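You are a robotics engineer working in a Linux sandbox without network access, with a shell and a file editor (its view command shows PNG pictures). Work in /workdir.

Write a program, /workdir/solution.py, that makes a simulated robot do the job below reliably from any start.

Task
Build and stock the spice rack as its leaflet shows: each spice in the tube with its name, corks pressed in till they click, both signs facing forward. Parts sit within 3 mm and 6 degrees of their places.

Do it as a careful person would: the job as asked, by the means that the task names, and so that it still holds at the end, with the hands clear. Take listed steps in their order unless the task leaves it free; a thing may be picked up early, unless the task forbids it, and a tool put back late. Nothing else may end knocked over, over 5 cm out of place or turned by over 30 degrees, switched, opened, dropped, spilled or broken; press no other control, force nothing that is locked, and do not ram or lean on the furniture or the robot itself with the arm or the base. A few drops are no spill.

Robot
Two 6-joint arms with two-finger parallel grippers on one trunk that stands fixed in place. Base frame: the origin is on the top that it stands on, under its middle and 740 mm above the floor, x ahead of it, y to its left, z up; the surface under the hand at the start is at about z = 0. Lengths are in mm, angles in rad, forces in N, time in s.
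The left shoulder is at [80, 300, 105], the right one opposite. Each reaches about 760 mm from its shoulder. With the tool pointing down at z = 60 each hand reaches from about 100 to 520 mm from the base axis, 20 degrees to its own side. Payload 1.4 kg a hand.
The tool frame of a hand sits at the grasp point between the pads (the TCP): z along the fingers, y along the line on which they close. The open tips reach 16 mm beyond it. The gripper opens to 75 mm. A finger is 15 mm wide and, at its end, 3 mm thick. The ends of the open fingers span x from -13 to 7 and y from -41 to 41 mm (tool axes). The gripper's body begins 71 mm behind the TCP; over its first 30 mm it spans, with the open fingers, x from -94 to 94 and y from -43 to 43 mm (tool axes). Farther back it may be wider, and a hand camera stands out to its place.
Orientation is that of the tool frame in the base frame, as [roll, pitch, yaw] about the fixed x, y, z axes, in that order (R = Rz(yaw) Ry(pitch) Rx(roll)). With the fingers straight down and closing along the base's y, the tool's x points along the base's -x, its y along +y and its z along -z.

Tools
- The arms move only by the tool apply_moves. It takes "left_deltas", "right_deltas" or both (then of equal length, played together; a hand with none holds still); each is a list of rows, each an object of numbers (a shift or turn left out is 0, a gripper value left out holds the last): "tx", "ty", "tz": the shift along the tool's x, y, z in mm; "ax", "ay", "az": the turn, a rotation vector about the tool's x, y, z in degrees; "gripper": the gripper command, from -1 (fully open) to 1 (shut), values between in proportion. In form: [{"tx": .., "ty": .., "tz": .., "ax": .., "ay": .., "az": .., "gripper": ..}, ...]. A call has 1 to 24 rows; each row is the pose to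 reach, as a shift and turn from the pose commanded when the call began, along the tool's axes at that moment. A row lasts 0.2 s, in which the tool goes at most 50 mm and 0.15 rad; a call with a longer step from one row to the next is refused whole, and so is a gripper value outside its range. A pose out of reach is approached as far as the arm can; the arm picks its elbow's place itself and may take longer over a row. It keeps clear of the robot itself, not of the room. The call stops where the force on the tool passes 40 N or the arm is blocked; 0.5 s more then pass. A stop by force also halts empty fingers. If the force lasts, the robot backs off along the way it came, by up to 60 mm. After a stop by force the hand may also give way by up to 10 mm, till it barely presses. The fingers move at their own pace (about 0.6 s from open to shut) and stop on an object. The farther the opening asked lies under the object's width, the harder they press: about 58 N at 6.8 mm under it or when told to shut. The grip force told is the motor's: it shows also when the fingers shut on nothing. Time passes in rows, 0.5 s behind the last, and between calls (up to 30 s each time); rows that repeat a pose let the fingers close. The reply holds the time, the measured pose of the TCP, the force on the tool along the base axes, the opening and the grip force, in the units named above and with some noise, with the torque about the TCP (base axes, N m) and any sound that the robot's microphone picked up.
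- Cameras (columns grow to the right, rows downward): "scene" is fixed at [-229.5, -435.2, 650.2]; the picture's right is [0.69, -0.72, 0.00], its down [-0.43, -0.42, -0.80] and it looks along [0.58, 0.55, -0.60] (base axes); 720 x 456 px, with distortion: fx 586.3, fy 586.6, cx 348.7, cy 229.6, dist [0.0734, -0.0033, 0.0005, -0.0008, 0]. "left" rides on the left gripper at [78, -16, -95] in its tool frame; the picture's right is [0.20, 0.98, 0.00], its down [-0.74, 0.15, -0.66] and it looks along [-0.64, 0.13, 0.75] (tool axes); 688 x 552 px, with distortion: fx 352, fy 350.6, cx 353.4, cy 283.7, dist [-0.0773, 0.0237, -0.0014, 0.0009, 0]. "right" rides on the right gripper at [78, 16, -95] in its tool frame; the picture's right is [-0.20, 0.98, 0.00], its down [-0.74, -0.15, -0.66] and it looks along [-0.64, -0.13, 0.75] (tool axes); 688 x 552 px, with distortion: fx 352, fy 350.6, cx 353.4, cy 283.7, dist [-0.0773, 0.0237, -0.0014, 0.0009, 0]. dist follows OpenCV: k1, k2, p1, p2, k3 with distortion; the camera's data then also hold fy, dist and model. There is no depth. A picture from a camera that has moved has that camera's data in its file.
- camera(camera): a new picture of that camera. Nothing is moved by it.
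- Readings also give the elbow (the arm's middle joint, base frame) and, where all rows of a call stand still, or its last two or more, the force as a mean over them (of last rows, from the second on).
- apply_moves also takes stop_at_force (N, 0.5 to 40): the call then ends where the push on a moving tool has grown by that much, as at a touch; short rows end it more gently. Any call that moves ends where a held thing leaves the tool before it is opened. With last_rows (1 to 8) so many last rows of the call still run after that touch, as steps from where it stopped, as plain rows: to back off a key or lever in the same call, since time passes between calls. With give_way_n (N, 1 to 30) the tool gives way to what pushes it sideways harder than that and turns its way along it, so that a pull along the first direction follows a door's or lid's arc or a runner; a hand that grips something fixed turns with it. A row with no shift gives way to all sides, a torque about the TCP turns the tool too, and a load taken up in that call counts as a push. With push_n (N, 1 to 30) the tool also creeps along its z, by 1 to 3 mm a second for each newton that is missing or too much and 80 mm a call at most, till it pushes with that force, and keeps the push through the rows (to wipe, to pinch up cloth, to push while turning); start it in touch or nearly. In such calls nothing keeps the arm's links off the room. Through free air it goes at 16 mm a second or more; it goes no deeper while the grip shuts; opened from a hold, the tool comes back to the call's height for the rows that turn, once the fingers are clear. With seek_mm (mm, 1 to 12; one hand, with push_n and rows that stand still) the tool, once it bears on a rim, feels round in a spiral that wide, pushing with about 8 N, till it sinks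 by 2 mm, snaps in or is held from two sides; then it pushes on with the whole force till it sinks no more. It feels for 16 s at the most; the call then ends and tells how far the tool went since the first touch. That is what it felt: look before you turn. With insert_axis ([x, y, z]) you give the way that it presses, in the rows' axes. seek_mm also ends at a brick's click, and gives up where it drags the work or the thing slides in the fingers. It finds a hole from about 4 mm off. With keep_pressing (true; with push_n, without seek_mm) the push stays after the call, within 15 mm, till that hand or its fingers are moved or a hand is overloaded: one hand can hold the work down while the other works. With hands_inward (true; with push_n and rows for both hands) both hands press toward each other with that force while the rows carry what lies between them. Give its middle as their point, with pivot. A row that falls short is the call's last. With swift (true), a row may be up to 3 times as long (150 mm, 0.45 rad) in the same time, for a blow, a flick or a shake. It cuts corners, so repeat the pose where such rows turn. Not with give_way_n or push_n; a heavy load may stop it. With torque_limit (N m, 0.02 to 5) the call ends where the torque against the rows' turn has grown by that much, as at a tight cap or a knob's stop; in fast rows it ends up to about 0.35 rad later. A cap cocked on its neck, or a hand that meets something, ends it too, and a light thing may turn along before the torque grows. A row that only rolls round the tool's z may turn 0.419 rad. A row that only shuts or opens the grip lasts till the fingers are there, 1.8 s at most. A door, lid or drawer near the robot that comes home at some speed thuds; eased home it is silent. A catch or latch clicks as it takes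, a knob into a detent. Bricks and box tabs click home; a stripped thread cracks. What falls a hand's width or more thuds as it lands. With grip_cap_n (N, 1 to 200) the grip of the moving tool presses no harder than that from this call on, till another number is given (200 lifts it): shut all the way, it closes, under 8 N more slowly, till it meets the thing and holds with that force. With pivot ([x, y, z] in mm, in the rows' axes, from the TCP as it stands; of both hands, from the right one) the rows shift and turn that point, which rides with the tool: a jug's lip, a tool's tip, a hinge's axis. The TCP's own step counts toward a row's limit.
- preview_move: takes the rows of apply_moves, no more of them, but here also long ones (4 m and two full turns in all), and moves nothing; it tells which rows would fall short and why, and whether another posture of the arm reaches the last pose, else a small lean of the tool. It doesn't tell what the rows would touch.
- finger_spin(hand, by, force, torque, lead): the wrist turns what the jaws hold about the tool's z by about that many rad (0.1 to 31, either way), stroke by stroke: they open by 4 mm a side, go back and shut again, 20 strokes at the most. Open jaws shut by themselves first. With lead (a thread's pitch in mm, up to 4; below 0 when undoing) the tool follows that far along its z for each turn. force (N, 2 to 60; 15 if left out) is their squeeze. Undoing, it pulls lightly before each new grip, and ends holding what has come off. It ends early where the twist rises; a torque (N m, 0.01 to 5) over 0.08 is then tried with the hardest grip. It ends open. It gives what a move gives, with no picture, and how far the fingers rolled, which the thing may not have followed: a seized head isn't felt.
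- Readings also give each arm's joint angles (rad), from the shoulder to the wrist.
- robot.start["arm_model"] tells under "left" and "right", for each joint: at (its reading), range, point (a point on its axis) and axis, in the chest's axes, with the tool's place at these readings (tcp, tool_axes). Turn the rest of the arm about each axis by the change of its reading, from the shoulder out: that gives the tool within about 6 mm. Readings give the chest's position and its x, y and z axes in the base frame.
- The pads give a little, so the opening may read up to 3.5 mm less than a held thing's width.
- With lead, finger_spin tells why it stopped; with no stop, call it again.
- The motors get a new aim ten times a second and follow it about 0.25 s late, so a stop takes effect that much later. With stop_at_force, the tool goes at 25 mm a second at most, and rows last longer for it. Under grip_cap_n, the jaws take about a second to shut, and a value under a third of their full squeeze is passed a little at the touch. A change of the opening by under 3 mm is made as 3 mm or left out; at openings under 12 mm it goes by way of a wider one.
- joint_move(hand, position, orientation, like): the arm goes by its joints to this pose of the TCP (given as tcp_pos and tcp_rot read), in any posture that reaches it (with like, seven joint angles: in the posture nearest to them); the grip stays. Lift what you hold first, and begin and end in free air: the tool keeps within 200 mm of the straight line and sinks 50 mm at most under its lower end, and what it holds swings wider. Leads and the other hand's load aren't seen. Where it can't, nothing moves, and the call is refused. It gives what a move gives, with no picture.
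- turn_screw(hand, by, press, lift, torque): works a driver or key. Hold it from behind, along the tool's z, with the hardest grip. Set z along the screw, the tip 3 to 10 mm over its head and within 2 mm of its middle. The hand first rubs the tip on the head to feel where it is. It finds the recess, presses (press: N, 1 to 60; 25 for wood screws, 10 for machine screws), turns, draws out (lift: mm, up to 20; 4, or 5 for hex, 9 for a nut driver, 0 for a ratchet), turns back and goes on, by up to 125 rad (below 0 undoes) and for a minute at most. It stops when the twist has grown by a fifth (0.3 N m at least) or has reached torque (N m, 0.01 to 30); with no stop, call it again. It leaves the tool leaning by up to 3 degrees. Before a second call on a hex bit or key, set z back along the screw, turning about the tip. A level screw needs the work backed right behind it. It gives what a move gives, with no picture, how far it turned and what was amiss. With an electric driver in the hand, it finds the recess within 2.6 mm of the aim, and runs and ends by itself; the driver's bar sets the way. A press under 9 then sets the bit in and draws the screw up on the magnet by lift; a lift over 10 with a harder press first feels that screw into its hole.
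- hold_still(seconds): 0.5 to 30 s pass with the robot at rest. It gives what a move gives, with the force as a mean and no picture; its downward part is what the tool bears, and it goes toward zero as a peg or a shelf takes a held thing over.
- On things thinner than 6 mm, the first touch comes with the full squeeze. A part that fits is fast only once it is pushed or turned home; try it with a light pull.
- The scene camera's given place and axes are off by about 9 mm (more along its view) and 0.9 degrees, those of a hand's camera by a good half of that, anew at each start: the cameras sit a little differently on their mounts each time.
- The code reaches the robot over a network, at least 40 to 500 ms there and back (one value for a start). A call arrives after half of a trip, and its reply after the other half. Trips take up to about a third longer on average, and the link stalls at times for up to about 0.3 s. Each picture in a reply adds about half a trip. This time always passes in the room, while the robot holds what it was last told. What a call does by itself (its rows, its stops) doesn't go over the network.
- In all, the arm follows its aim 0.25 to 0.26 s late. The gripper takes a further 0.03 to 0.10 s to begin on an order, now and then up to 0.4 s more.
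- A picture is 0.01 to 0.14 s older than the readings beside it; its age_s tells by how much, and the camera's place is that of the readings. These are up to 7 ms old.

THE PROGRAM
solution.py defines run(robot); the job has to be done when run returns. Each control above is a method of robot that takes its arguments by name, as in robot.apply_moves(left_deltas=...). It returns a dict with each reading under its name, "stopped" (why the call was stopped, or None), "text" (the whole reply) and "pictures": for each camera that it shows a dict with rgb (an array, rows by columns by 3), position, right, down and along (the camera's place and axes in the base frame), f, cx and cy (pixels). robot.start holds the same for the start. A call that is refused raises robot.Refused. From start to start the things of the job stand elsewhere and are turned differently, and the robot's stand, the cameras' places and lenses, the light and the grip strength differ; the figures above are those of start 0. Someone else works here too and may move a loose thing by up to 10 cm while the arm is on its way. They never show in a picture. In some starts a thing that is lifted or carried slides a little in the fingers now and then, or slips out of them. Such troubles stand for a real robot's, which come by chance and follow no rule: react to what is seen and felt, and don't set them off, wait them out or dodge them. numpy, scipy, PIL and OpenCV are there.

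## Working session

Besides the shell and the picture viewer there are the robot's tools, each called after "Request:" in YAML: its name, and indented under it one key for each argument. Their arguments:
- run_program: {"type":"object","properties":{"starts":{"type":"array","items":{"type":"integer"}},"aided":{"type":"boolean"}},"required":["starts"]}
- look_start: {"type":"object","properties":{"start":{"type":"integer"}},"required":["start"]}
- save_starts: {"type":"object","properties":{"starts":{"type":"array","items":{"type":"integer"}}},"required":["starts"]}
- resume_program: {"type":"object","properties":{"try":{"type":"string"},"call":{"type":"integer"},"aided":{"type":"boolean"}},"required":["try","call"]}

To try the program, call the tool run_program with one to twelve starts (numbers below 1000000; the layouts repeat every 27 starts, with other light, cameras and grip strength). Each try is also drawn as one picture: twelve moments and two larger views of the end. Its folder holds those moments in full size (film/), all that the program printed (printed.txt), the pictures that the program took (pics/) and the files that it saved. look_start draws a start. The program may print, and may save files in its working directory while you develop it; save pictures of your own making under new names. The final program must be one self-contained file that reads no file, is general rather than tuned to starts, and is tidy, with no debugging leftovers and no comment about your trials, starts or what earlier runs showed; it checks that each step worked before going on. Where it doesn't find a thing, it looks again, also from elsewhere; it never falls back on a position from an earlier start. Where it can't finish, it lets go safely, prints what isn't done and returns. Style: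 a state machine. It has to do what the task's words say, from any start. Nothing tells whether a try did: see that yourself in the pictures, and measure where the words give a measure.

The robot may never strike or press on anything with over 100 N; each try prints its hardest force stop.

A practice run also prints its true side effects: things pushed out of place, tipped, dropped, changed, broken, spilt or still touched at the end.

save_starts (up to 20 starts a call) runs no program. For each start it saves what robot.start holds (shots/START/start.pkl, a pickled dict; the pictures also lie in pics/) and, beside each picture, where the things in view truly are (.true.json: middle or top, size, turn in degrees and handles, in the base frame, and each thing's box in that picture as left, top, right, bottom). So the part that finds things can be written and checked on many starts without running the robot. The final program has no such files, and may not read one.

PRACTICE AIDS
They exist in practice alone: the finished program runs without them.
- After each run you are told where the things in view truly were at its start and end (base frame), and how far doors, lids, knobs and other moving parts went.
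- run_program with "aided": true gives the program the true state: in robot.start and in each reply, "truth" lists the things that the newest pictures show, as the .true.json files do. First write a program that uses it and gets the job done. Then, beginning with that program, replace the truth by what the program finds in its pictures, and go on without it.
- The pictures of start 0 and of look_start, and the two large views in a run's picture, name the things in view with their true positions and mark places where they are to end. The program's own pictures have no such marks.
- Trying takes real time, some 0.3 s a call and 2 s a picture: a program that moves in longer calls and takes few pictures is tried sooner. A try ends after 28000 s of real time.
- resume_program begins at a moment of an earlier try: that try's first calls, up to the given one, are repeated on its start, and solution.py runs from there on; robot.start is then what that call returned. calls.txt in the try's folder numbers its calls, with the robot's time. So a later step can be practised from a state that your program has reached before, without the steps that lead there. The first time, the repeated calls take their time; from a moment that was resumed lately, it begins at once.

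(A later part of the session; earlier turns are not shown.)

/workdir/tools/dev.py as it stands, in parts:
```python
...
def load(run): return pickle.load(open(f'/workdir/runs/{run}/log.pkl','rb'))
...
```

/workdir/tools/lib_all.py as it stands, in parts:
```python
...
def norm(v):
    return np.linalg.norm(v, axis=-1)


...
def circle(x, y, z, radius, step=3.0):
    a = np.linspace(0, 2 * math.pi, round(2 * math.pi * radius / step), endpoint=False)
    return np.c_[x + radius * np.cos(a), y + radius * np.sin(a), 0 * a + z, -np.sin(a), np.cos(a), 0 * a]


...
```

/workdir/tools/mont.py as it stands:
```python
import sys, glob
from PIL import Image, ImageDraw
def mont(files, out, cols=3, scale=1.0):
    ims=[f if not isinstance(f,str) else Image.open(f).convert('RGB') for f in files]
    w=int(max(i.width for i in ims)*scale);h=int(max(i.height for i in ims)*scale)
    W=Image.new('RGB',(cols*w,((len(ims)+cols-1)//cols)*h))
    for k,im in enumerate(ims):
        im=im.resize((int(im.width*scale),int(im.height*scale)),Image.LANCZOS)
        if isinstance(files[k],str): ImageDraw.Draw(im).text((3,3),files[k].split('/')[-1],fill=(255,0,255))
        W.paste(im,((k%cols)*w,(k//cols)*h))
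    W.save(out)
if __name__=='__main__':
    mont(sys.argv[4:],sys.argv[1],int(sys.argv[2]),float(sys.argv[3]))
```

```bash
cd /workdir && cat > /tmp/a.py <<'E'
from dev import *
R=sum((pickle.load(open(f,'rb')) for f in sorted(glob.glob('/workdir/view/ck_*.pkl'))),[])
t=[r for r in R if r[1]];f=[r for r in R if not r[1] and r[3]>0.33]
print(len(t),len(f),len({r[0] for r in R}))
A=np.array([r[4] for r in t]);print('true tint',A.mean(0),A.std(0),np.corrcoef(A.T)[0,1],'sup',np.percentile([r[3] for r in t],[0,5,25,50,75]))
for name,k in (('cast',lambda r:r[7][r[6]]),('ring',lambda r:r[8])):
    Bq=np.array([r[4]-k(r) for r in t]);print(name,Bq.mean(0),Bq.std(0))
print('worst true');
for r in sorted(t,key=lambda r:-norm(r[4]-A.mean(0)))[:8]+sorted(t,key=lambda r:r[3])[:6]: print(r[0],r[2],'%.2f'%r[3],r[4],r[5].round(),r[6],r[7][r[6]],r[8])
print('false')
for r in sorted(f,key=lambda r:-r[3]):
    if norm(r[4]-A.mean(0))<0.42: print(r[0],r[2],'%.2f'%r[3],r[4],'%.2f'%norm(r[4]-A.mean(0)),r[5].round(),r[6],r[7][r[6]],r[8])
im=np.full((700,700,3),255,np.uint8)
for r in f+t:
    cv2.circle(im,(int(500+r[4][0]*500),int(100-r[4][1]*400)),int(2+(r[3]-.3)*20),(0,160,0) if r[1] else (255,0,0),1)
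Image.fromarray(im).save('/workdir/view/a.png')
E
tools/py /tmp/a.py
```

```text
164 295 58
true tint [-0.29 -0.73] [0.04 0.08] 0.9096962374329917 sup [0.27 0.45 0.52 0.55 0.58]
cast [-0.12 -0.26] [0.02 0.06]
ring [-0.12 -0.24] [0.02 0.04]
worst true
033_start193 1838 0.55 [-0.19 -0.48] [120. -71.   0.] right [-0.09 -0.29] [-0.09 -0.3 ]
033_start193 1933 0.55 [-0.2  -0.52] [139.   3.   1.] right [-0.09 -0.29] [-0.07 -0.27]
032_start176 1250 0.54 [-0.39 -0.89] [135. 146.   1.] left [-0.23 -0.53] [-0.21 -0.56]
028_start124 1585 0.60 [-0.36 -0.89] [113. 100.   1.] left [-0.21 -0.57] [-0.24 -0.66]
040_start216 1809 0.57 [-0.22 -0.57] [ 134. -117.   -0.] right [-0.11 -0.36] [-0.09 -0.32]
040_start216 1513 0.54 [-0.21 -0.57] [144. -55.   0.] right [-0.11 -0.36] [-0.09 -0.31]
032_start185 1032 0.56 [-0.36 -0.88] [517. 111.  -0.] right [-0.2  -0.55] [-0.23 -0.64]
033_start209 1903 0.51 [-0.37 -0.88] [353. -47.   0.] right [-0.23 -0.57] [-0.27 -0.7 ]
040_start153 1070 0.27 [-0.26 -0.72] [206. 274.  -0.] left [-0.17 -0.52] [-0.17 -0.54]
033_start196 985 0.34 [-0.28 -0.71] [154. -35.   0.] right [-0.2  -0.53] [-0.19 -0.51]
028_start117 1090 0.42 [-0.32 -0.73] [181.  50.   0.] left [-0.2  -0.49] [-0.21 -0.54]
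032_start171 1318 0.43 [-0.26 -0.65] [249.  -8.   1.] right [-0.16 -0.41] [-0.15 -0.4 ]
030_start138 1609 0.43 [-0.29 -0.69] [218.  81.   0.] left [-0.16 -0.42] [-0.17 -0.48]
028_start117 1311 0.43 [-0.32 -0.8 ] [249.  -8.   1.] right [-0.22 -0.55] [-0.21 -0.56]
false
032_start176 2003 0.45 [-0.25 -0.57] 0.16 [ 444. -447.   -0.] right [-0.2  -0.49] [-0.28 -0.69]
030_start128 931 0.45 [-0.42 -0.96] 0.27 [ 92. 636.   0.] left [-0.19 -0.55] [-0.11 -0.27]
033_start211 973 0.44 [-0.23 -0.52] 0.21 [ 526. -408.    0.] right [-0.22 -0.6 ] [-0.26 -0.67]
030_start128 2169 0.44 [-0.14 -0.45] 0.32 [ 443. -444.   -0.] right [-0.15 -0.5 ] [-0.18 -0.59]
033_start209 1112 0.43 [-0.31 -0.92] 0.20 [ 293. -470.   -0.] left [-0.18 -0.49] [-0.19 -0.53]
028_start95 1061 0.43 [-0.29 -0.95] 0.23 [ 294. -475.   -0.] left [-0.17 -0.49] [-0.17 -0.52]
033_start194 1817 0.43 [-0.4  -0.81] 0.14 [ 297. -460.    0.] left [-0.21 -0.56] [-0.24 -0.64]
030_start149 1833 0.43 [-0.16 -0.43] 0.33 [ 442. -445.   -0.] right [-0.16 -0.47] [-0.19 -0.57]
040_start141 2374 0.43 [-0.14 -0.36] 0.40 [ 448. -346.   -0.] right [-0.16 -0.43] [-0.18 -0.51]
028_start100 890 0.42 [-0.18 -0.4 ] 0.35 [ 533. -461.   -0.] right [-0.21 -0.55] [-0.25 -0.56]
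040_start149 1906 0.42 [-0.15 -0.42] 0.33 [ 446. -446.   -0.] right [-0.16 -0.47] [-0.19 -0.56]
040_start97 1898 0.42 [-0.33 -0.76] 0.05 [ 246. -409.   -0.] right [-0.22 -0.57] [-0.24 -0.64]
028_start106 915 0.42 [-0.49 -0.72] 0.20 [110. 726.   0.] left [-0.15 -0.42] [-0.06 -0.15]
028_start100 891 0.42 [-0.57 -0.86] 0.31 [115. 754.   0.] left [-0.23 -0.54] [-0.17 -0.37]
033_start196 948 0.42 [-0.39 -0.75] 0.11 [141. 603.  -0.] left [-0.18 -0.44] [-0.42 -0.79]
033_start194 1779 0.42 [-0.35 -1.13] 0.41 [ 293. -377.   -1.] left [-0.21 -0.56] [-0.23 -0.6 ]
030_start149 1283 0.42 [-0.37 -1.05] 0.34 [ 290. -473.    0.] left [-0.24 -0.58] [-0.25 -0.63]
030_start141 2077 0.41 [-0.34 -0.67] 0.08 [ 298. -460.    0.] left [-0.15 -0.41] [-0.17 -0.49]
032_start168 1503 0.41 [-0.37 -1.05] 0.34 [ 293. -327.   -0.] right [-0.23 -0.58] [-0.23 -0.59]
040_start128 2089 0.41 [-0.14 -0.44] 0.32 [ 447. -447.   -0.] right [-0.15 -0.5 ] [-0.19 -0.6 ]
030_start149 1744 0.41 [-0.38 -1.08] 0.37 [ 296. -419.    0.] left [-0.24 -0.58] [-0.25 -0.62]
028_start124 2262 0.41 [-0.18 -0.47] 0.28 [ 394. -296.    0.] right [-0.16 -0.46] [-0.21 -0.61]
033_start209 2045 0.41 [-0.23 -0.53] 0.20 [ 442. -444.   -0.] right [-0.23 -0.57] [-0.26 -0.68]
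032_start163 918 0.41 [-0.37 -0.7 ] 0.08 [ 441. -451.    0.] right [-0.19 -0.51] [-0.37 -0.71]
028_start95 1030 0.41 [-0.22 -0.63] 0.12 [ 357. -436.    0.] left [-0.17 -0.49] [-0.2 -0.6]
040_start149 1070 0.41 [-0.34 -0.96] 0.23 [ 296. -474.    0.] left [-0.24 -0.58] [-0.25 -0.63]
040_start219 2335 0.41 [-0.16 -0.44] 0.32 [ 446. -343.   -0.] right [-0.18 -0.52] [-0.2 -0.6]
028_start117 1024 0.41 [-0.33 -0.94] 0.21 [ 293. -473.    0.] left [-0.2  -0.49] [-0.21 -0.53]
040_start153 2193 0.41 [-0.17 -0.49] 0.26 [ 448. -345.   -0.] right [-0.2  -0.57] [-0.22 -0.65]
028_start105 889 0.41 [-0.46 -0.96] 0.28 [ 363. -462.   -0.] left [-0.17 -0.45] [-0.28 -0.73]
040_start228 1440 0.41 [-0.25 -0.67] 0.07 [ 464. -282.    0.] right [-0.11 -0.37] [-0.21 -0.6 ]
040_start97 2500 0.41 [-0.21 -0.51] 0.23 [ 395. -295.    1.] right [-0.22 -0.57] [-0.26 -0.68]
040_start230 2119 0.40 [-0.15 -0.42] 0.34 [ 447. -447.   -0.] right [-0.17 -0.5 ] [-0.2 -0.6]
032_start176 1595 0.40 [-0.36 -0.94] 0.22 [ 297. -423.    0.] left [-0.23 -0.53] [-0.28 -0.63]
028_start95 1920 0.40 [-0.18 -0.48] 0.27 [ 445. -447.   -0.] right [-0.18 -0.5 ] [-0.2  -0.59]
030_start128 1858 0.40 [-0.19 -0.62] 0.15 [ 292. -420.   -0.] right [-0.15 -0.5 ] [-0.14 -0.51]
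033_start209 888 0.40 [-0.46 -0.91] 0.25 [119. 638.  -0.] left [-0.18 -0.49] [-0.24 -0.47]
030_start141 2408 0.40 [-0.14 -0.35] 0.40 [ 443. -344.    0.] right [-0.16 -0.43] [-0.18 -0.51]
033_start208 906 0.40 [-0.25 -0.72] 0.04 [ 465. -280.    0.] right [-0.12 -0.46] [-0.23 -0.68]
030_start128 1143 0.40 [-0.3  -0.59] 0.14 [ 526. -448.   -0.] right [-0.15 -0.5 ] [-0.18 -0.55]
040_start103 1080 0.40 [-0.28 -0.76] 0.04 [ 467. -232.    0.] right [-0.13 -0.44] [-0.23 -0.66]
040_start128 1865 0.40 [-0.2  -0.62] 0.14 [ 292. -420.   -0.] right [-0.15 -0.5 ] [-0.15 -0.5 ]
032_start171 982 0.40 [-0.3  -0.65] 0.08 [106. 644.   0.] right [-0.16 -0.41] [-0.15 -0.3 ]
032_start175 1067 0.39 [-0.63 -0.84] 0.36 [110. 729.  -0.] left [-0.12 -0.37] [-0.02 -0.11]
032_start162 952 0.39 [-0.43 -0.54] 0.24 [115. 754.  -0.] left [-0.14 -0.31] [-0.06 -0.11]
033_start209 1160 0.39 [-0.4 -0.7] 0.11 [ 534. -451.   -0.] right [-0.23 -0.57] [-0.26 -0.55]
032_start185 2736 0.39 [-0.2  -0.48] 0.27 [ 446. -344.   -0.] right [-0.2  -0.55] [-0.23 -0.64]
040_start230 1058 0.39 [-0.25 -0.84] 0.12 [ 294. -474.    0.] left [-0.14 -0.44] [-0.15 -0.49]
032_start185 1011 0.39 [-0.3 -0.6] 0.12 [163. 735.  -0.] left [-0.15 -0.46] [-0.05 -0.15]
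033_start194 1655 0.39 [-0.31 -1.09] 0.36 [ 294. -325.   -0.] right [-0.17 -0.49] [-0.17 -0.5 ]
032_start171 1826 0.39 [-0.18 -0.42] 0.33 [ 444. -445.   -0.] right [-0.16 -0.41] [-0.2  -0.54]
033_start213 1277 0.39 [-0.31 -0.82] 0.09 [ 463. -282.    0.] right [-0.17 -0.51] [-0.26 -0.73]
032_start176 1043 0.39 [-0.4  -1.06] 0.35 [ 293. -474.   -0.] left [-0.23 -0.53] [-0.24 -0.62]
033_start194 1066 0.39 [-0.4  -0.85] 0.17 [163. 735.  -0.] left [-0.21 -0.56] [-0.11 -0.24]
033_start199 994 0.39 [-0.18 -0.47] 0.28 [ 413. -268.    0.] right [-0.14 -0.45] [-0.18 -0.53]
028_start117 933 0.39 [-0.25 -0.63] 0.10 [ 356. -436.    1.] left [-0.2  -0.49] [-0.26 -0.65]
033_start208 1014 0.39 [-0.38 -0.7 ] 0.09 [140. 600.  -0.] left [-0.15 -0.37] [-0.41 -0.82]
028_start117 1912 0.39 [-0.21 -0.52] 0.22 [ 443. -445.   -0.] right [-0.22 -0.55] [-0.26 -0.69]
040_start219 1956 0.39 [-0.36 -0.77] 0.08 [ 297. -456.    0.] right [-0.18 -0.52] [-0.19 -0.56]
033_start208 920 0.38 [-0.25 -0.73] 0.04 [ 465. -253.   -0.] right [-0.12 -0.46] [-0.17 -0.58]
030_start130 1087 0.38 [-0.34 -0.83] 0.12 [ 465. -233.   -0.] right [-0.2  -0.52] [-0.28 -0.72]
030_start128 967 0.38 [-0.31 -0.99] 0.26 [ 292. -474.   -0.] left [-0.19 -0.55] [-0.2  -0.58]
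030_start138 2251 0.38 [-0.2  -0.45] 0.29 [ 444. -344.    0.] right [-0.21 -0.5 ] [-0.23 -0.59]
030_start135 1406 0.38 [-0.35 -0.83] 0.12 [ 462. -283.    0.] right [-0.22 -0.53] [-0.3  -0.73]
028_start98 1057 0.38 [-0.31 -0.79] 0.06 [ 462. -282.    0.] right [-0.16 -0.47] [-0.25 -0.68]
040_start138 2251 0.38 [-0.2  -0.46] 0.28 [ 448. -345.    0.] right [-0.21 -0.5 ] [-0.23 -0.59]
032_start171 1953 0.38 [-0.32 -0.97] 0.24 [ 298. -421.    0.] left [-0.16 -0.39] [-0.18 -0.42]
033_start199 1003 0.38 [-0.28 -0.75] 0.02 [ 463. -183.   -0.] right [-0.14 -0.45] [-0.23 -0.65]
040_start149 959 0.38 [-0.39 -0.86] 0.16 [ 97. 630.  -0.] left [-0.24 -0.58] [-0.16 -0.45]
028_start102 1277 0.38 [-0.34 -0.83] 0.12 [ 461. -282.    0.] right [-0.2  -0.52] [-0.29 -0.74]
033_start208 1282 0.38 [-0.23 -0.67] 0.08 [ 460. -348.   -0.] right [-0.12 -0.46] [-0.18 -0.58]
032_start179 1337 0.38 [-0.29 -0.74] 0.01 [ 462. -283.    0.] right [-0.15 -0.41] [-0.24 -0.62]
032_start187 928 0.37 [-0.14 -0.34] 0.42 [114. 760.   0.] left [-0.17 -0.45] [-0.07 -0.22]
040_start97 1785 0.37 [-0.34 -1.12] 0.40 [ 246. -277.   -0.] right [-0.22 -0.57] [-0.23 -0.61]
028_start84 1384 0.37 [-0.19 -0.57] 0.19 [ 293. -381.   -0.] left [-0.13 -0.39] [-0.16 -0.48]
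028_start98 1004 0.37 [-0.33 -0.61] 0.12 [136. 603.  -0.] left [-0.08 -0.25] [-0.22 -0.61]
028_start95 1771 0.37 [-0.28 -0.92] 0.19 [ 293. -422.    0.] left [-0.17 -0.49] [-0.17 -0.51]
033_start196 932 0.37 [-0.35 -0.88] 0.16 [ 462. -283.    0.] right [-0.2  -0.53] [-0.29 -0.75]
033_start196 965 0.37 [-0.51 -0.7 ] 0.22 [114. 757.  -0.] left [-0.18 -0.44] [-0.1  -0.21]
030_start138 1237 0.37 [-0.2  -0.57] 0.17 [ 295. -388.    0.] left [-0.16 -0.42] [-0.18 -0.49]
032_start171 1027 0.37 [-0.27 -0.7 ] 0.03 [ 292. -473.    0.] left [-0.16 -0.39] [-0.18 -0.43]
030_start136 935 0.37 [-0.32 -0.76] 0.04 [ 462. -183.   -0.] right [-0.18 -0.45] [-0.26 -0.66]
032_start165 2016 0.37 [-0.14 -0.4 ] 0.36 [ 443. -344.    0.] right [-0.17 -0.47] [-0.19 -0.55]
028_start103 1038 0.37 [-0.28 -0.76] 0.04 [ 465. -234.   -0.] right [-0.13 -0.44] [-0.22 -0.66]
030_start136 1176 0.37 [-0.24 -0.51] 0.22 [ 411. -267.    0.] right [-0.18 -0.45] [-0.21 -0.54]
032_start168 2234 0.37 [-0.2  -0.46] 0.28 [ 444. -345.    0.] right [-0.23 -0.58] [-0.26 -0.65]
030_start141 1771 0.37 [-0.28 -0.91] 0.18 [ 295. -381.   -0.] left [-0.15 -0.41] [-0.16 -0.46]
028_start117 1215 0.37 [-0.39 -0.69] 0.11 [ 539. -450.    0.] right [-0.22 -0.55] [-0.25 -0.57]
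040_start128 1028 0.37 [-0.23 -0.66] 0.09 [ 413. -169.    0.] right [-0.15 -0.5 ] [-0.19 -0.59]
033_start209 902 0.37 [-0.3  -0.74] 0.02 [ 91. 636.  -0.] left [-0.18 -0.49] [-0.18 -0.43]
032_start183 1398 0.37 [-0.16 -0.34] 0.41 [ 412. -370.    0.] right [-0.18 -0.5 ] [-0.23 -0.64]
033_start197 958 0.37 [-0.45 -0.59] 0.21 [114. 751.  -0.] left [-0.21 -0.46] [-0.12 -0.22]
040_start97 1785 0.37 [-0.33 -1.06] 0.33 [ 246. -277.   -0.] right [-0.22 -0.57] [-0.23 -0.61]
030_start134 1270 0.37 [-0.3  -0.79] 0.07 [ 463. -282.    0.] right [-0.16 -0.48] [-0.24 -0.68]
040_start138 1292 0.36 [-0.2  -0.57] 0.18 [ 298. -387.    0.] left [-0.16 -0.42] [-0.17 -0.48]
040_start228 1009 0.36 [-0.24 -0.66] 0.08 [ 467. -253.   -0.] right [-0.11 -0.37] [-0.16 -0.5 ]
032_start176 1000 0.36 [-0.46 -0.81] 0.18 [ 528. -451.   -1.] right [-0.2  -0.49] [-0.29 -0.65]
040_start100 1156 0.36 [-0.36 -0.87] 0.16 [ 465. -281.    0.] right [-0.21 -0.55] [-0.31 -0.77]
033_start194 2325 0.36 [-0.16 -0.43] 0.33 [ 443. -344.   -0.] right [-0.17 -0.49] [-0.2  -0.57]
040_start216 1197 0.36 [-0.25 -0.67] 0.07 [ 465. -282.    0.] right [-0.11 -0.36] [-0.21 -0.58]
032_start183 1004 0.36 [-0.65 -0.86] 0.39 [110. 729.   0.] left [-0.12 -0.36] [-0.07 -0.16]
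033_start197 905 0.36 [-0.44 -0.77] 0.15 [139. 599.   0.] left [-0.21 -0.46] [-0.42 -0.83]
040_start141 1634 0.36 [-0.3  -1.06] 0.34 [ 294. -325.   -1.] right [-0.16 -0.43] [-0.17 -0.47]
040_start230 1107 0.36 [-0.34 -0.62] 0.12 [ 532. -453.   -0.] right [-0.17 -0.5 ] [-0.21 -0.58]
030_start132 1266 0.36 [-0.27 -0.74] 0.03 [ 464. -282.   -0.] right [-0.13 -0.42] [-0.21 -0.63]
032_start163 962 0.36 [-0.43 -0.95] 0.26 [ 68. 541.   0.] left [-0.15 -0.43] [-0.16 -0.42]
030_start128 927 0.36 [-0.23 -0.63] 0.11 [ 411. -168.    0.] right [-0.15 -0.5 ] [-0.19 -0.6 ]
028_start112 946 0.36 [-0.54 -0.82] 0.27 [114. 751.  -0.] left [-0.16 -0.45] [-0.08 -0.22]
033_start213 976 0.36 [-0.47 -0.68] 0.19 [109. 724.  -0.] left [-0.13 -0.38] [-0.04 -0.14]
040_start128 1205 0.36 [-0.29 -0.79] 0.06 [465. -84.  -1.] right [-0.15 -0.5 ] [-0.24 -0.69]
030_start125 1233 0.36 [-0.28 -0.71] 0.02 [ 462. -283.    0.] right [-0.14 -0.41] [-0.23 -0.63]
030_start132 1098 0.35 [-0.38 -0.69] 0.09 [142. 599.  -0.] left [-0.13 -0.36] [-0.36 -0.74]
028_start100 1319 0.35 [-0.19 -0.41] 0.33 [ 413. -371.   -0.] right [-0.21 -0.55] [-0.25 -0.67]
032_start187 1483 0.35 [-0.16 -0.38] 0.37 [ 411. -370.    0.] right [-0.19 -0.51] [-0.23 -0.63]
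040_start153 2065 0.35 [-0.35 -0.78] 0.08 [ 295. -456.   -1.] left [-0.17 -0.52] [-0.2  -0.62]
028_start106 1512 0.35 [-0.17 -0.39] 0.36 [ 412. -371.   -0.] right [-0.18 -0.49] [-0.22 -0.62]
030_start128 995 0.35 [-0.29 -0.79] 0.06 [462. -81.  -0.] right [-0.15 -0.5 ] [-0.24 -0.69]
028_start124 1951 0.35 [-0.3  -1.05] 0.32 [ 245. -340.   -0.] right [-0.16 -0.46] [-0.21 -0.58]
040_start138 1719 0.35 [-0.35 -1.12] 0.40 [ 295. -326.   -0.] right [-0.21 -0.5 ] [-0.21 -0.53]
030_start125 1009 0.35 [-0.38 -0.7 ] 0.09 [139. 603.  -0.] left [-0.11 -0.29] [-0.24 -0.65]
030_start134 1002 0.35 [-0.36 -0.72] 0.07 [141. 602.  -0.] left [-0.12 -0.39] [-0.21 -0.6 ]
028_start105 984 0.35 [-0.34 -0.86] 0.14 [ 463. -281.    0.] right [-0.19 -0.53] [-0.28 -0.73]
033_start215 1292 0.35 [-0.27 -0.69] 0.04 [ 462. -283.    0.] right [-0.13 -0.38] [-0.22 -0.59]
028_start124 1925 0.35 [-0.4  -0.81] 0.14 [ 245. -408.   -0.] left [-0.21 -0.57] [-0.23 -0.63]
028_start117 1710 0.35 [-0.33 -0.91] 0.19 [ 296. -420.    0.] left [-0.2  -0.49] [-0.21 -0.53]
040_start141 1948 0.35 [-0.33 -0.65] 0.09 [ 298. -458.   -0.] left [-0.15 -0.41] [-0.17 -0.49]
033_start199 1095 0.35 [-0.24 -0.68] 0.06 [ 227. -278.    0.] right [-0.14 -0.45] [-0.15 -0.53]
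040_start128 962 0.35 [-0.28 -0.84] 0.11 [ 292. -478.    0.] left [-0.19 -0.55] [-0.2 -0.6]
033_start208 1009 0.35 [-0.24 -0.69] 0.06 [ 226. -376.   -0.] right [-0.12 -0.46] [-0.15 -0.53]
033_start209 1279 0.34 [-0.36 -0.88] 0.17 [462. -84.  -0.] right [-0.23 -0.57] [-0.31 -0.77]
030_start149 1120 0.34 [-0.3  -0.78] 0.06 [461. -82.   0.] right [-0.16 -0.47] [-0.25 -0.66]
040_start100 931 0.34 [-0.18 -0.39] 0.36 [136. 710.   0.] left [-0.23 -0.54] [-0.17 -0.36]
030_start148 953 0.34 [-0.53 -0.76] 0.24 [116. 750.  -0.] left [-0.13 -0.38] [-0.05 -0.15]
030_start127 961 0.34 [-0.41 -0.79] 0.14 [141. 600.  -0.] left [-0.15 -0.42] [-0.27 -0.72]
030_start127 1384 0.34 [-0.36 -0.86] 0.15 [ 467. -282.   -0.] right [-0.2  -0.51] [-0.31 -0.77]
028_start124 1927 0.34 [-0.3 -1. ] 0.27 [ 245. -278.   -0.] right [-0.16 -0.46] [-0.12 -0.49]
030_start148 1147 0.34 [-0.37 -0.89] 0.18 [ 465. -280.    0.] right [-0.22 -0.56] [-0.32 -0.81]
040_start230 1399 0.34 [-0.24 -0.78] 0.07 [ 296. -419.   -0.] left [-0.14 -0.44] [-0.15 -0.49]
028_start117 1248 0.34 [-0.35 -0.88] 0.17 [464. -83.  -0.] right [-0.22 -0.55] [-0.31 -0.77]
033_start213 1527 0.34 [-0.27 -0.74] 0.02 [ 462. -349.   -0.] right [-0.17 -0.51] [-0.25 -0.65]
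032_start163 948 0.34 [-0.33 -0.83] 0.11 [ 462. -183.   -0.] right [-0.19 -0.51] [-0.28 -0.72]
032_start165 1344 0.34 [-0.2  -0.62] 0.14 [ 295. -378.   -0.] left [-0.14 -0.42] [-0.16 -0.47]
028_start112 1271 0.34 [-0.15 -0.37] 0.39 [ 413. -371.    0.] right [-0.18 -0.52] [-0.22 -0.63]
040_start149 1075 0.34 [-0.34 -0.59] 0.15 [ 532. -452.   -0.] right [-0.16 -0.47] [-0.19 -0.48]
040_start228 1341 0.34 [-0.21 -0.59] 0.16 [ 464. -350.    0.] right [-0.11 -0.37] [-0.19 -0.54]
028_start94 945 0.34 [-0.38 -0.71] 0.10 [141. 602.  -0.] left [-0.14 -0.35] [-0.4  -0.78]
032_start162 1155 0.34 [-0.31 -0.75] 0.04 [ 462. -283.    0.] right [-0.17 -0.45] [-0.26 -0.65]
033_start191 1182 0.34 [-0.32 -0.83] 0.11 [ 463. -182.   -0.] right [-0.18 -0.51] [-0.27 -0.71]
033_start193 956 0.34 [-0.57 -0.69] 0.28 [114. 749.  -0.] left [-0.16 -0.31] [-0.07 -0.07]
028_start84 917 0.34 [-0.37 -0.79] 0.10 [162. 740.   0.] left [-0.13 -0.39] [-0.01 -0.06]
033_start213 1358 0.34 [-0.15 -0.37] 0.38 [ 413. -372.    0.] right [-0.17 -0.51] [-0.2  -0.61]
033_start209 878 0.34 [-0.19 -0.4 ] 0.34 [ 414. -122.    0.] right [-0.23 -0.57] [-0.27 -0.69]
040_start128 1110 0.34 [-0.26 -0.7 ] 0.04 [ 464. -152.   -0.] right [-0.15 -0.5 ] [-0.24 -0.69]
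030_start149 1067 0.34 [-0.34 -0.59] 0.15 [ 527. -451.   -0.] right [-0.16 -0.47] [-0.19 -0.47]
032_start168 1645 0.34 [-0.35 -1.  ] 0.28 [ 292. -380.   -1.] left [-0.22 -0.56] [-0.25 -0.63]
030_start130 1348 0.34 [-0.21 -0.44] 0.29 [ 413. -320.    0.] right [-0.2  -0.52] [-0.23 -0.61]
032_start187 1016 0.33 [-0.33 -0.85] 0.13 [ 462. -282.    0.] right [-0.19 -0.51] [-0.29 -0.74]
032_start168 1989 0.33 [-0.39 -0.78] 0.11 [ 299. -460.    0.] left [-0.22 -0.56] [-0.26 -0.67]
032_start163 1201 0.33 [-0.26 -0.59] 0.14 [ 411. -268.    0.] right [-0.19 -0.51] [-0.22 -0.6 ]
040_start138 1868 0.33 [-0.25 -0.61] 0.12 [ 300. -455.   -0.] left [-0.16 -0.42] [-0.18 -0.52]
040_start128 1095 0.33 [-0.32 -0.59] 0.14 [ 537. -453.   -0.] right [-0.15 -0.5 ] [-0.18 -0.5 ]
028_start94 1339 0.33 [-0.29 -0.71] 0.02 [ 464. -281.    0.] right [-0.14 -0.38] [-0.24 -0.6 ]
032_start165 1395 0.33 [-0.27 -0.66] 0.07 [410. -74.  -0.] right [-0.17 -0.47] [-0.19 -0.56]
028_start95 1200 0.33 [-0.31 -0.79] 0.07 [464. -85.   0.] right [-0.18 -0.5 ] [-0.26 -0.68]
032_start162 1079 0.33 [-0.39 -0.7 ] 0.11 [141. 602.  -0.] left [-0.14 -0.31] [-0.23 -0.59]
030_start138 1466 0.33 [-0.31 -0.69] 0.04 [410. -76.   0.] right [-0.21 -0.5 ] [-0.24 -0.59]
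028_start84 1440 0.33 [-0.25 -0.88] 0.15 [ 292. -323.   -0.] right [-0.12 -0.37] [-0.12 -0.38]
```

View /workdir/view/a.png

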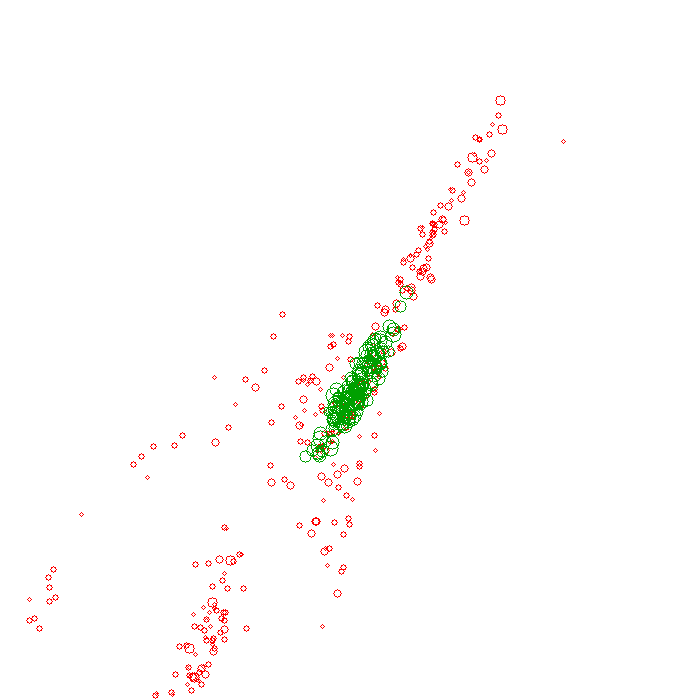

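```bash
cd /workdir
cat tools/build.sh; ls src; cat src/hb2.py | head -50; sed -n 1,140p lib/80_plan.py
```

```text
#!/bin/bash
cd /workdir; cat lib/*.py > tools/lib_all.py
[ "$1" = sol ] && cp tools/lib_all.py solution.py
[ "$1" = dev ] && cat tools/lib_all.py src/wrap.py $2 > solution.py
true
drop.py
e1.py
e2.py
e3.py
hb.py
hb2.py
head.py
kin.py
near.py
p1.py
p2.py
p3.py
p4.py
probe18.py
probe20.py
probe_head.py
s1.py
selfc.py
tilt.py
wrap.py

def true_off(job):
    p=job.arm.picture()
    tr=ST.get('truth') or []
    for t in tr: TRUTH[t['name']]=t
    h=[t for t in tr if t['name']=='header sign'];b=TRUTH.get('rack base')
    if not h or b is None: return np.nan,9
    R=rot_z(math.atan2(job.bench.rack[1,0],job.bench.rack[0,0]))
    return -((np.array(h[0]['centre'])-b['centre'])@R-[0,35,84])[1],h[0]['tilt']
def say(o): return '%+.0f/%d'%o
def experiment(self):
    arm,hold=self.arm,self.hold
    hold.nudge=apply(inv(hold.T),hold.part_pose()[:3,3])*[1,0,1]
    standing=hold.T@pose(None,hold.nudge)
    force=standing[:3,:3]@[0,-0.3,-3]
    h=apply(hold.grip.tool,9*Z)[2]
    L('EXP height',h,'tilt',math.degrees(math.acos(-hold.tool()[2,2])))
    def gripped(lean,foot):
        lean=lean+(foot+0.5)/h/DEG
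        for angle,offset,share in((-3,(0,-2,1),0),(-3,(0,-2,0),1),(lean,(0,foot,0),1)):
            arm.ease(standing@pose(rot_x(angle*DEG),offset)@hold.grip.tool,10,0.6,share*force,hold.foot())
        arm.follow([arm.q]);arm.open_to(15);arm.wait()
        o=true_off(self)
        arm.shut(200);hold.grip=hold.grip.as_taken(inv(standing)@arm.T)
        return o
    for foot in(-0.5,-3):
        L('EXP A',foot,*[say(gripped(l,foot)) for l in(-0.5,-0.2,0.1,0.4,0.7,1.0,1.3)])
    arm.ease(standing@hold.grip.tool,10,0.6)
    arm.open_to(22);arm.wait()
    play=(arm.gap-3)/2
    def to(forward,rows=12,shake=0.3):
        arm.ease(standing@pose(None,(0,-forward,0))@hold.grip.tool,rows,shake)
        return -apply(inv(standing),(arm.T@inv(hold.grip.tool))[:3,:3]@(0,0,h)+(arm.T@inv(hold.grip.tool))[:3,3])[1]
    for side in(1,-1):
        out=[];fell=False
        for d in(-1.5,-0.7,0.1,0.9,1.7,2.5,3.3):
            if not fell: to(-side*(play+h*3.2*DEG))
            to(side*(play-4),6)
            got=side*to(side*(play+d),16)-play
            to(0,8)
            o=true_off(self);fell=side*o[0]<-1.5
            out.append('%.1f:'%got+say(o))
        L('EXP C',side,*out)
    return State.RELEASE
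Job.balance=experiment
def HOOK(job):
    job.wake();job.survey()
    b=job.bench;header=b.parts[-1];b.base.fitted=True
    b.parts.insert(1,b.parts.pop())
    state=State.CHOOSE

# ---------------------------------------------------------------------------------------------
# Planning
# ---------------------------------------------------------------------------------------------

ROOMY = 25.0
LINK_RADIUS = 38.0
HOVER = 7.0
CRUISE = 150.0
RELEASE_PLAY = 6.0
LOOSE_GAP = 14.0
AWKWARD = 9.0
PARKING_SWING = 50.0
JOINT_LEVER = np.array([450, 400, 400, 300, 300, 150])


@functools.cache
def fixtures():
    """The feet of the arms and the post between them."""
    feet = [Thing("arm foot", Shape([cylinder(90, 0, 150), box(72, 200, 0, 20)]), pose(None, shoulder(hand) * [1, 1, 0]))
            for hand in SIDE]
    return (*feet, Thing("post", Shape([cylinder(124, 0, 55), cylinder(80, 0, 400)]), pose(None, -12 * X)))


def parking(hand):
    return inverse(hand, polar_pose(hand, PARKING_SWING * SIDE[hand], 220, 260, 35))


@functools.cache
def other_arm(hand):
    """The room that the other arm takes up while it is parked."""
    frame = pose(rot_z(-PARKING_SWING * SIDE[hand] * DEG), shoulder(hand) * [1, -1, 0])
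    return Thing("parked arm", Shape([box(530, 140, 150, 560, 65)]), frame)


def clearance(points, things, limit=ROOMY):
    """How near the points come to the things, up to a limit."""
    low, high = points.min(0), points.max(0)
    for thing in things:
        middle = thing.middle()
        if math.dist(middle, np.minimum(np.maximum(middle, low), high)) < thing.shape.radius + limit:
            limit = min(limit, thing.shape.distance((points - thing.T[:3, 3]) @ thing.T[:3, :3]).min())
    return limit


class Posture:
    """Where an arm's hand, its links and its load are at given joint angles."""

    def __init__(self, arm, q, gap, load=None):
        self.q = q
        self.T = arm.calibration.tool(q)
        self.hand = apply(self.T, hand_cloud(arm.hand, round(gap)))
        self.points = self.hand if load is None else np.vstack([self.hand, apply(self.T, load)])
        self.lowest = self.points[:, 2].min()
        self.berth = berth(arm.hand, q, gap, load)
        self.neighbour = other_arm(arm.hand)
        frames = arm.calibration.footing @ links(arm.hand, q + arm.calibration.offsets)
        start, elbow, wrist = frames[1:4, :3, 3]
        motor = apply(frames[4], [[0, 0, 0], [-30, 0, 0], [-58, 0, 0]])
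        self.bones = np.vstack([np.linspace(start, elbow, 9)[4:], np.linspace(elbow, wrist, 9), motor])

    def clearance(self, things):
        """How near they come to the things and to the table, which the fingertips may nearly touch."""
        things = (*things, self.neighbour)
        tips = self.lowest + 8 * (self.lowest > -3)
        table = min(tips, self.hand[2 * len(FINGER_PIECES[0]):, 2].min(), self.bones[:, 2].min() - LINK_RADIUS)
        return min(clearance(self.points, things), clearance(self.bones, things, ROOMY + LINK_RADIUS) - LINK_RADIUS, table)

    def near_body(self):
        body = (*fixtures(), self.neighbour)
        return clearance(self.points, body, 40) < 40 or clearance(self.bones, body, 70) < 70


def elbow_room(q):
    """How far the joints are from their ends, and the elbow from being stretched."""
    return min(joint_room(q), q[2] - 0.45)


def count_near(q, others):
    return sum(np.abs(q - other).max() < 5 * DEG for other in others)


def stroke_cost(arm, A, B, gap, things):
    """How awkward it is for the hand to go straight from one pose to another; without bound if it can't."""
    ends = []
    for P in (A, B):
        q = inverse(arm.hand, P)
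        q = None if q is None or elbow_room(q) < -4 * DEG else arm.calibration.angles(P)
        if q is None or elbow_room(q) < 1.5 * DEG or count_near(q, arm.barred):
            return math.inf
        ends.append(q)
    clear, near = ROOMY, math.inf
    for q in np.linspace(*ends, 2 + int(norm(B[:3, 3] - A[:3, 3]) / 25)):
        posture = Posture(arm, q, gap)
        clear, near = min(clear, posture.clearance(things)), min(near, posture.berth)
        if clear < 1.5 or near < -4:
            return math.inf
    return (3 * math.exp(-min(map(elbow_room, ends)) / (3 * DEG)) + 2 * max(0.0, 1.0 - ends[0][2])
            + 0.3 * np.abs(ends[0][4:]).sum() + 8 * math.exp(-clear / 5) + 12 * math.exp(-near / 9)
            + 5 * sum(count_near(q, arm.shunned) for q in ends))


@dataclass
class Hold:
    """An arm with a grip on a part at a pose.

    The part comes and goes by rise, leaning by lean at the top; the empty hand comes and goes by way of back.
    nudge and cant put the part a little off the pose, in its own frame, while it is feeling for its seat.
    """
    arm: Arm
    grip: Grip
    T: np.ndarray
    rise: float
    lean: float = 0.0
    back: np.ndarray = None
    cost: float = math.inf
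    nudge: tuple = (0.0, 0.0, 0.0)
    cant: float = 0.0

    def tool(self, height=0.0):
        """The tool's pose while the part is so high over its place."""
        R = rot_x(self.lean * max(height, 0) / self.rise) @ rot_y(self.cant)
        return shifted(self.T @ pose(R, self.nudge), height * Z) @ self.grip.tool

    def part_pose(self):
        """Where the held part is now."""
        return self.arm.T @ inv(self.grip.tool)

    def height(self):
        """How high the held part is over its place."""
        return self.part_pose()[2, 3] - self.T[2, 3]

    def foot(self):
        """The foot of the held part, in tool axes."""
        return inv(self.grip.tool)[:3, 3]

    def outside(self):
        return shifted(self.tool(), self.back)

    def best_cant(self, most):
```

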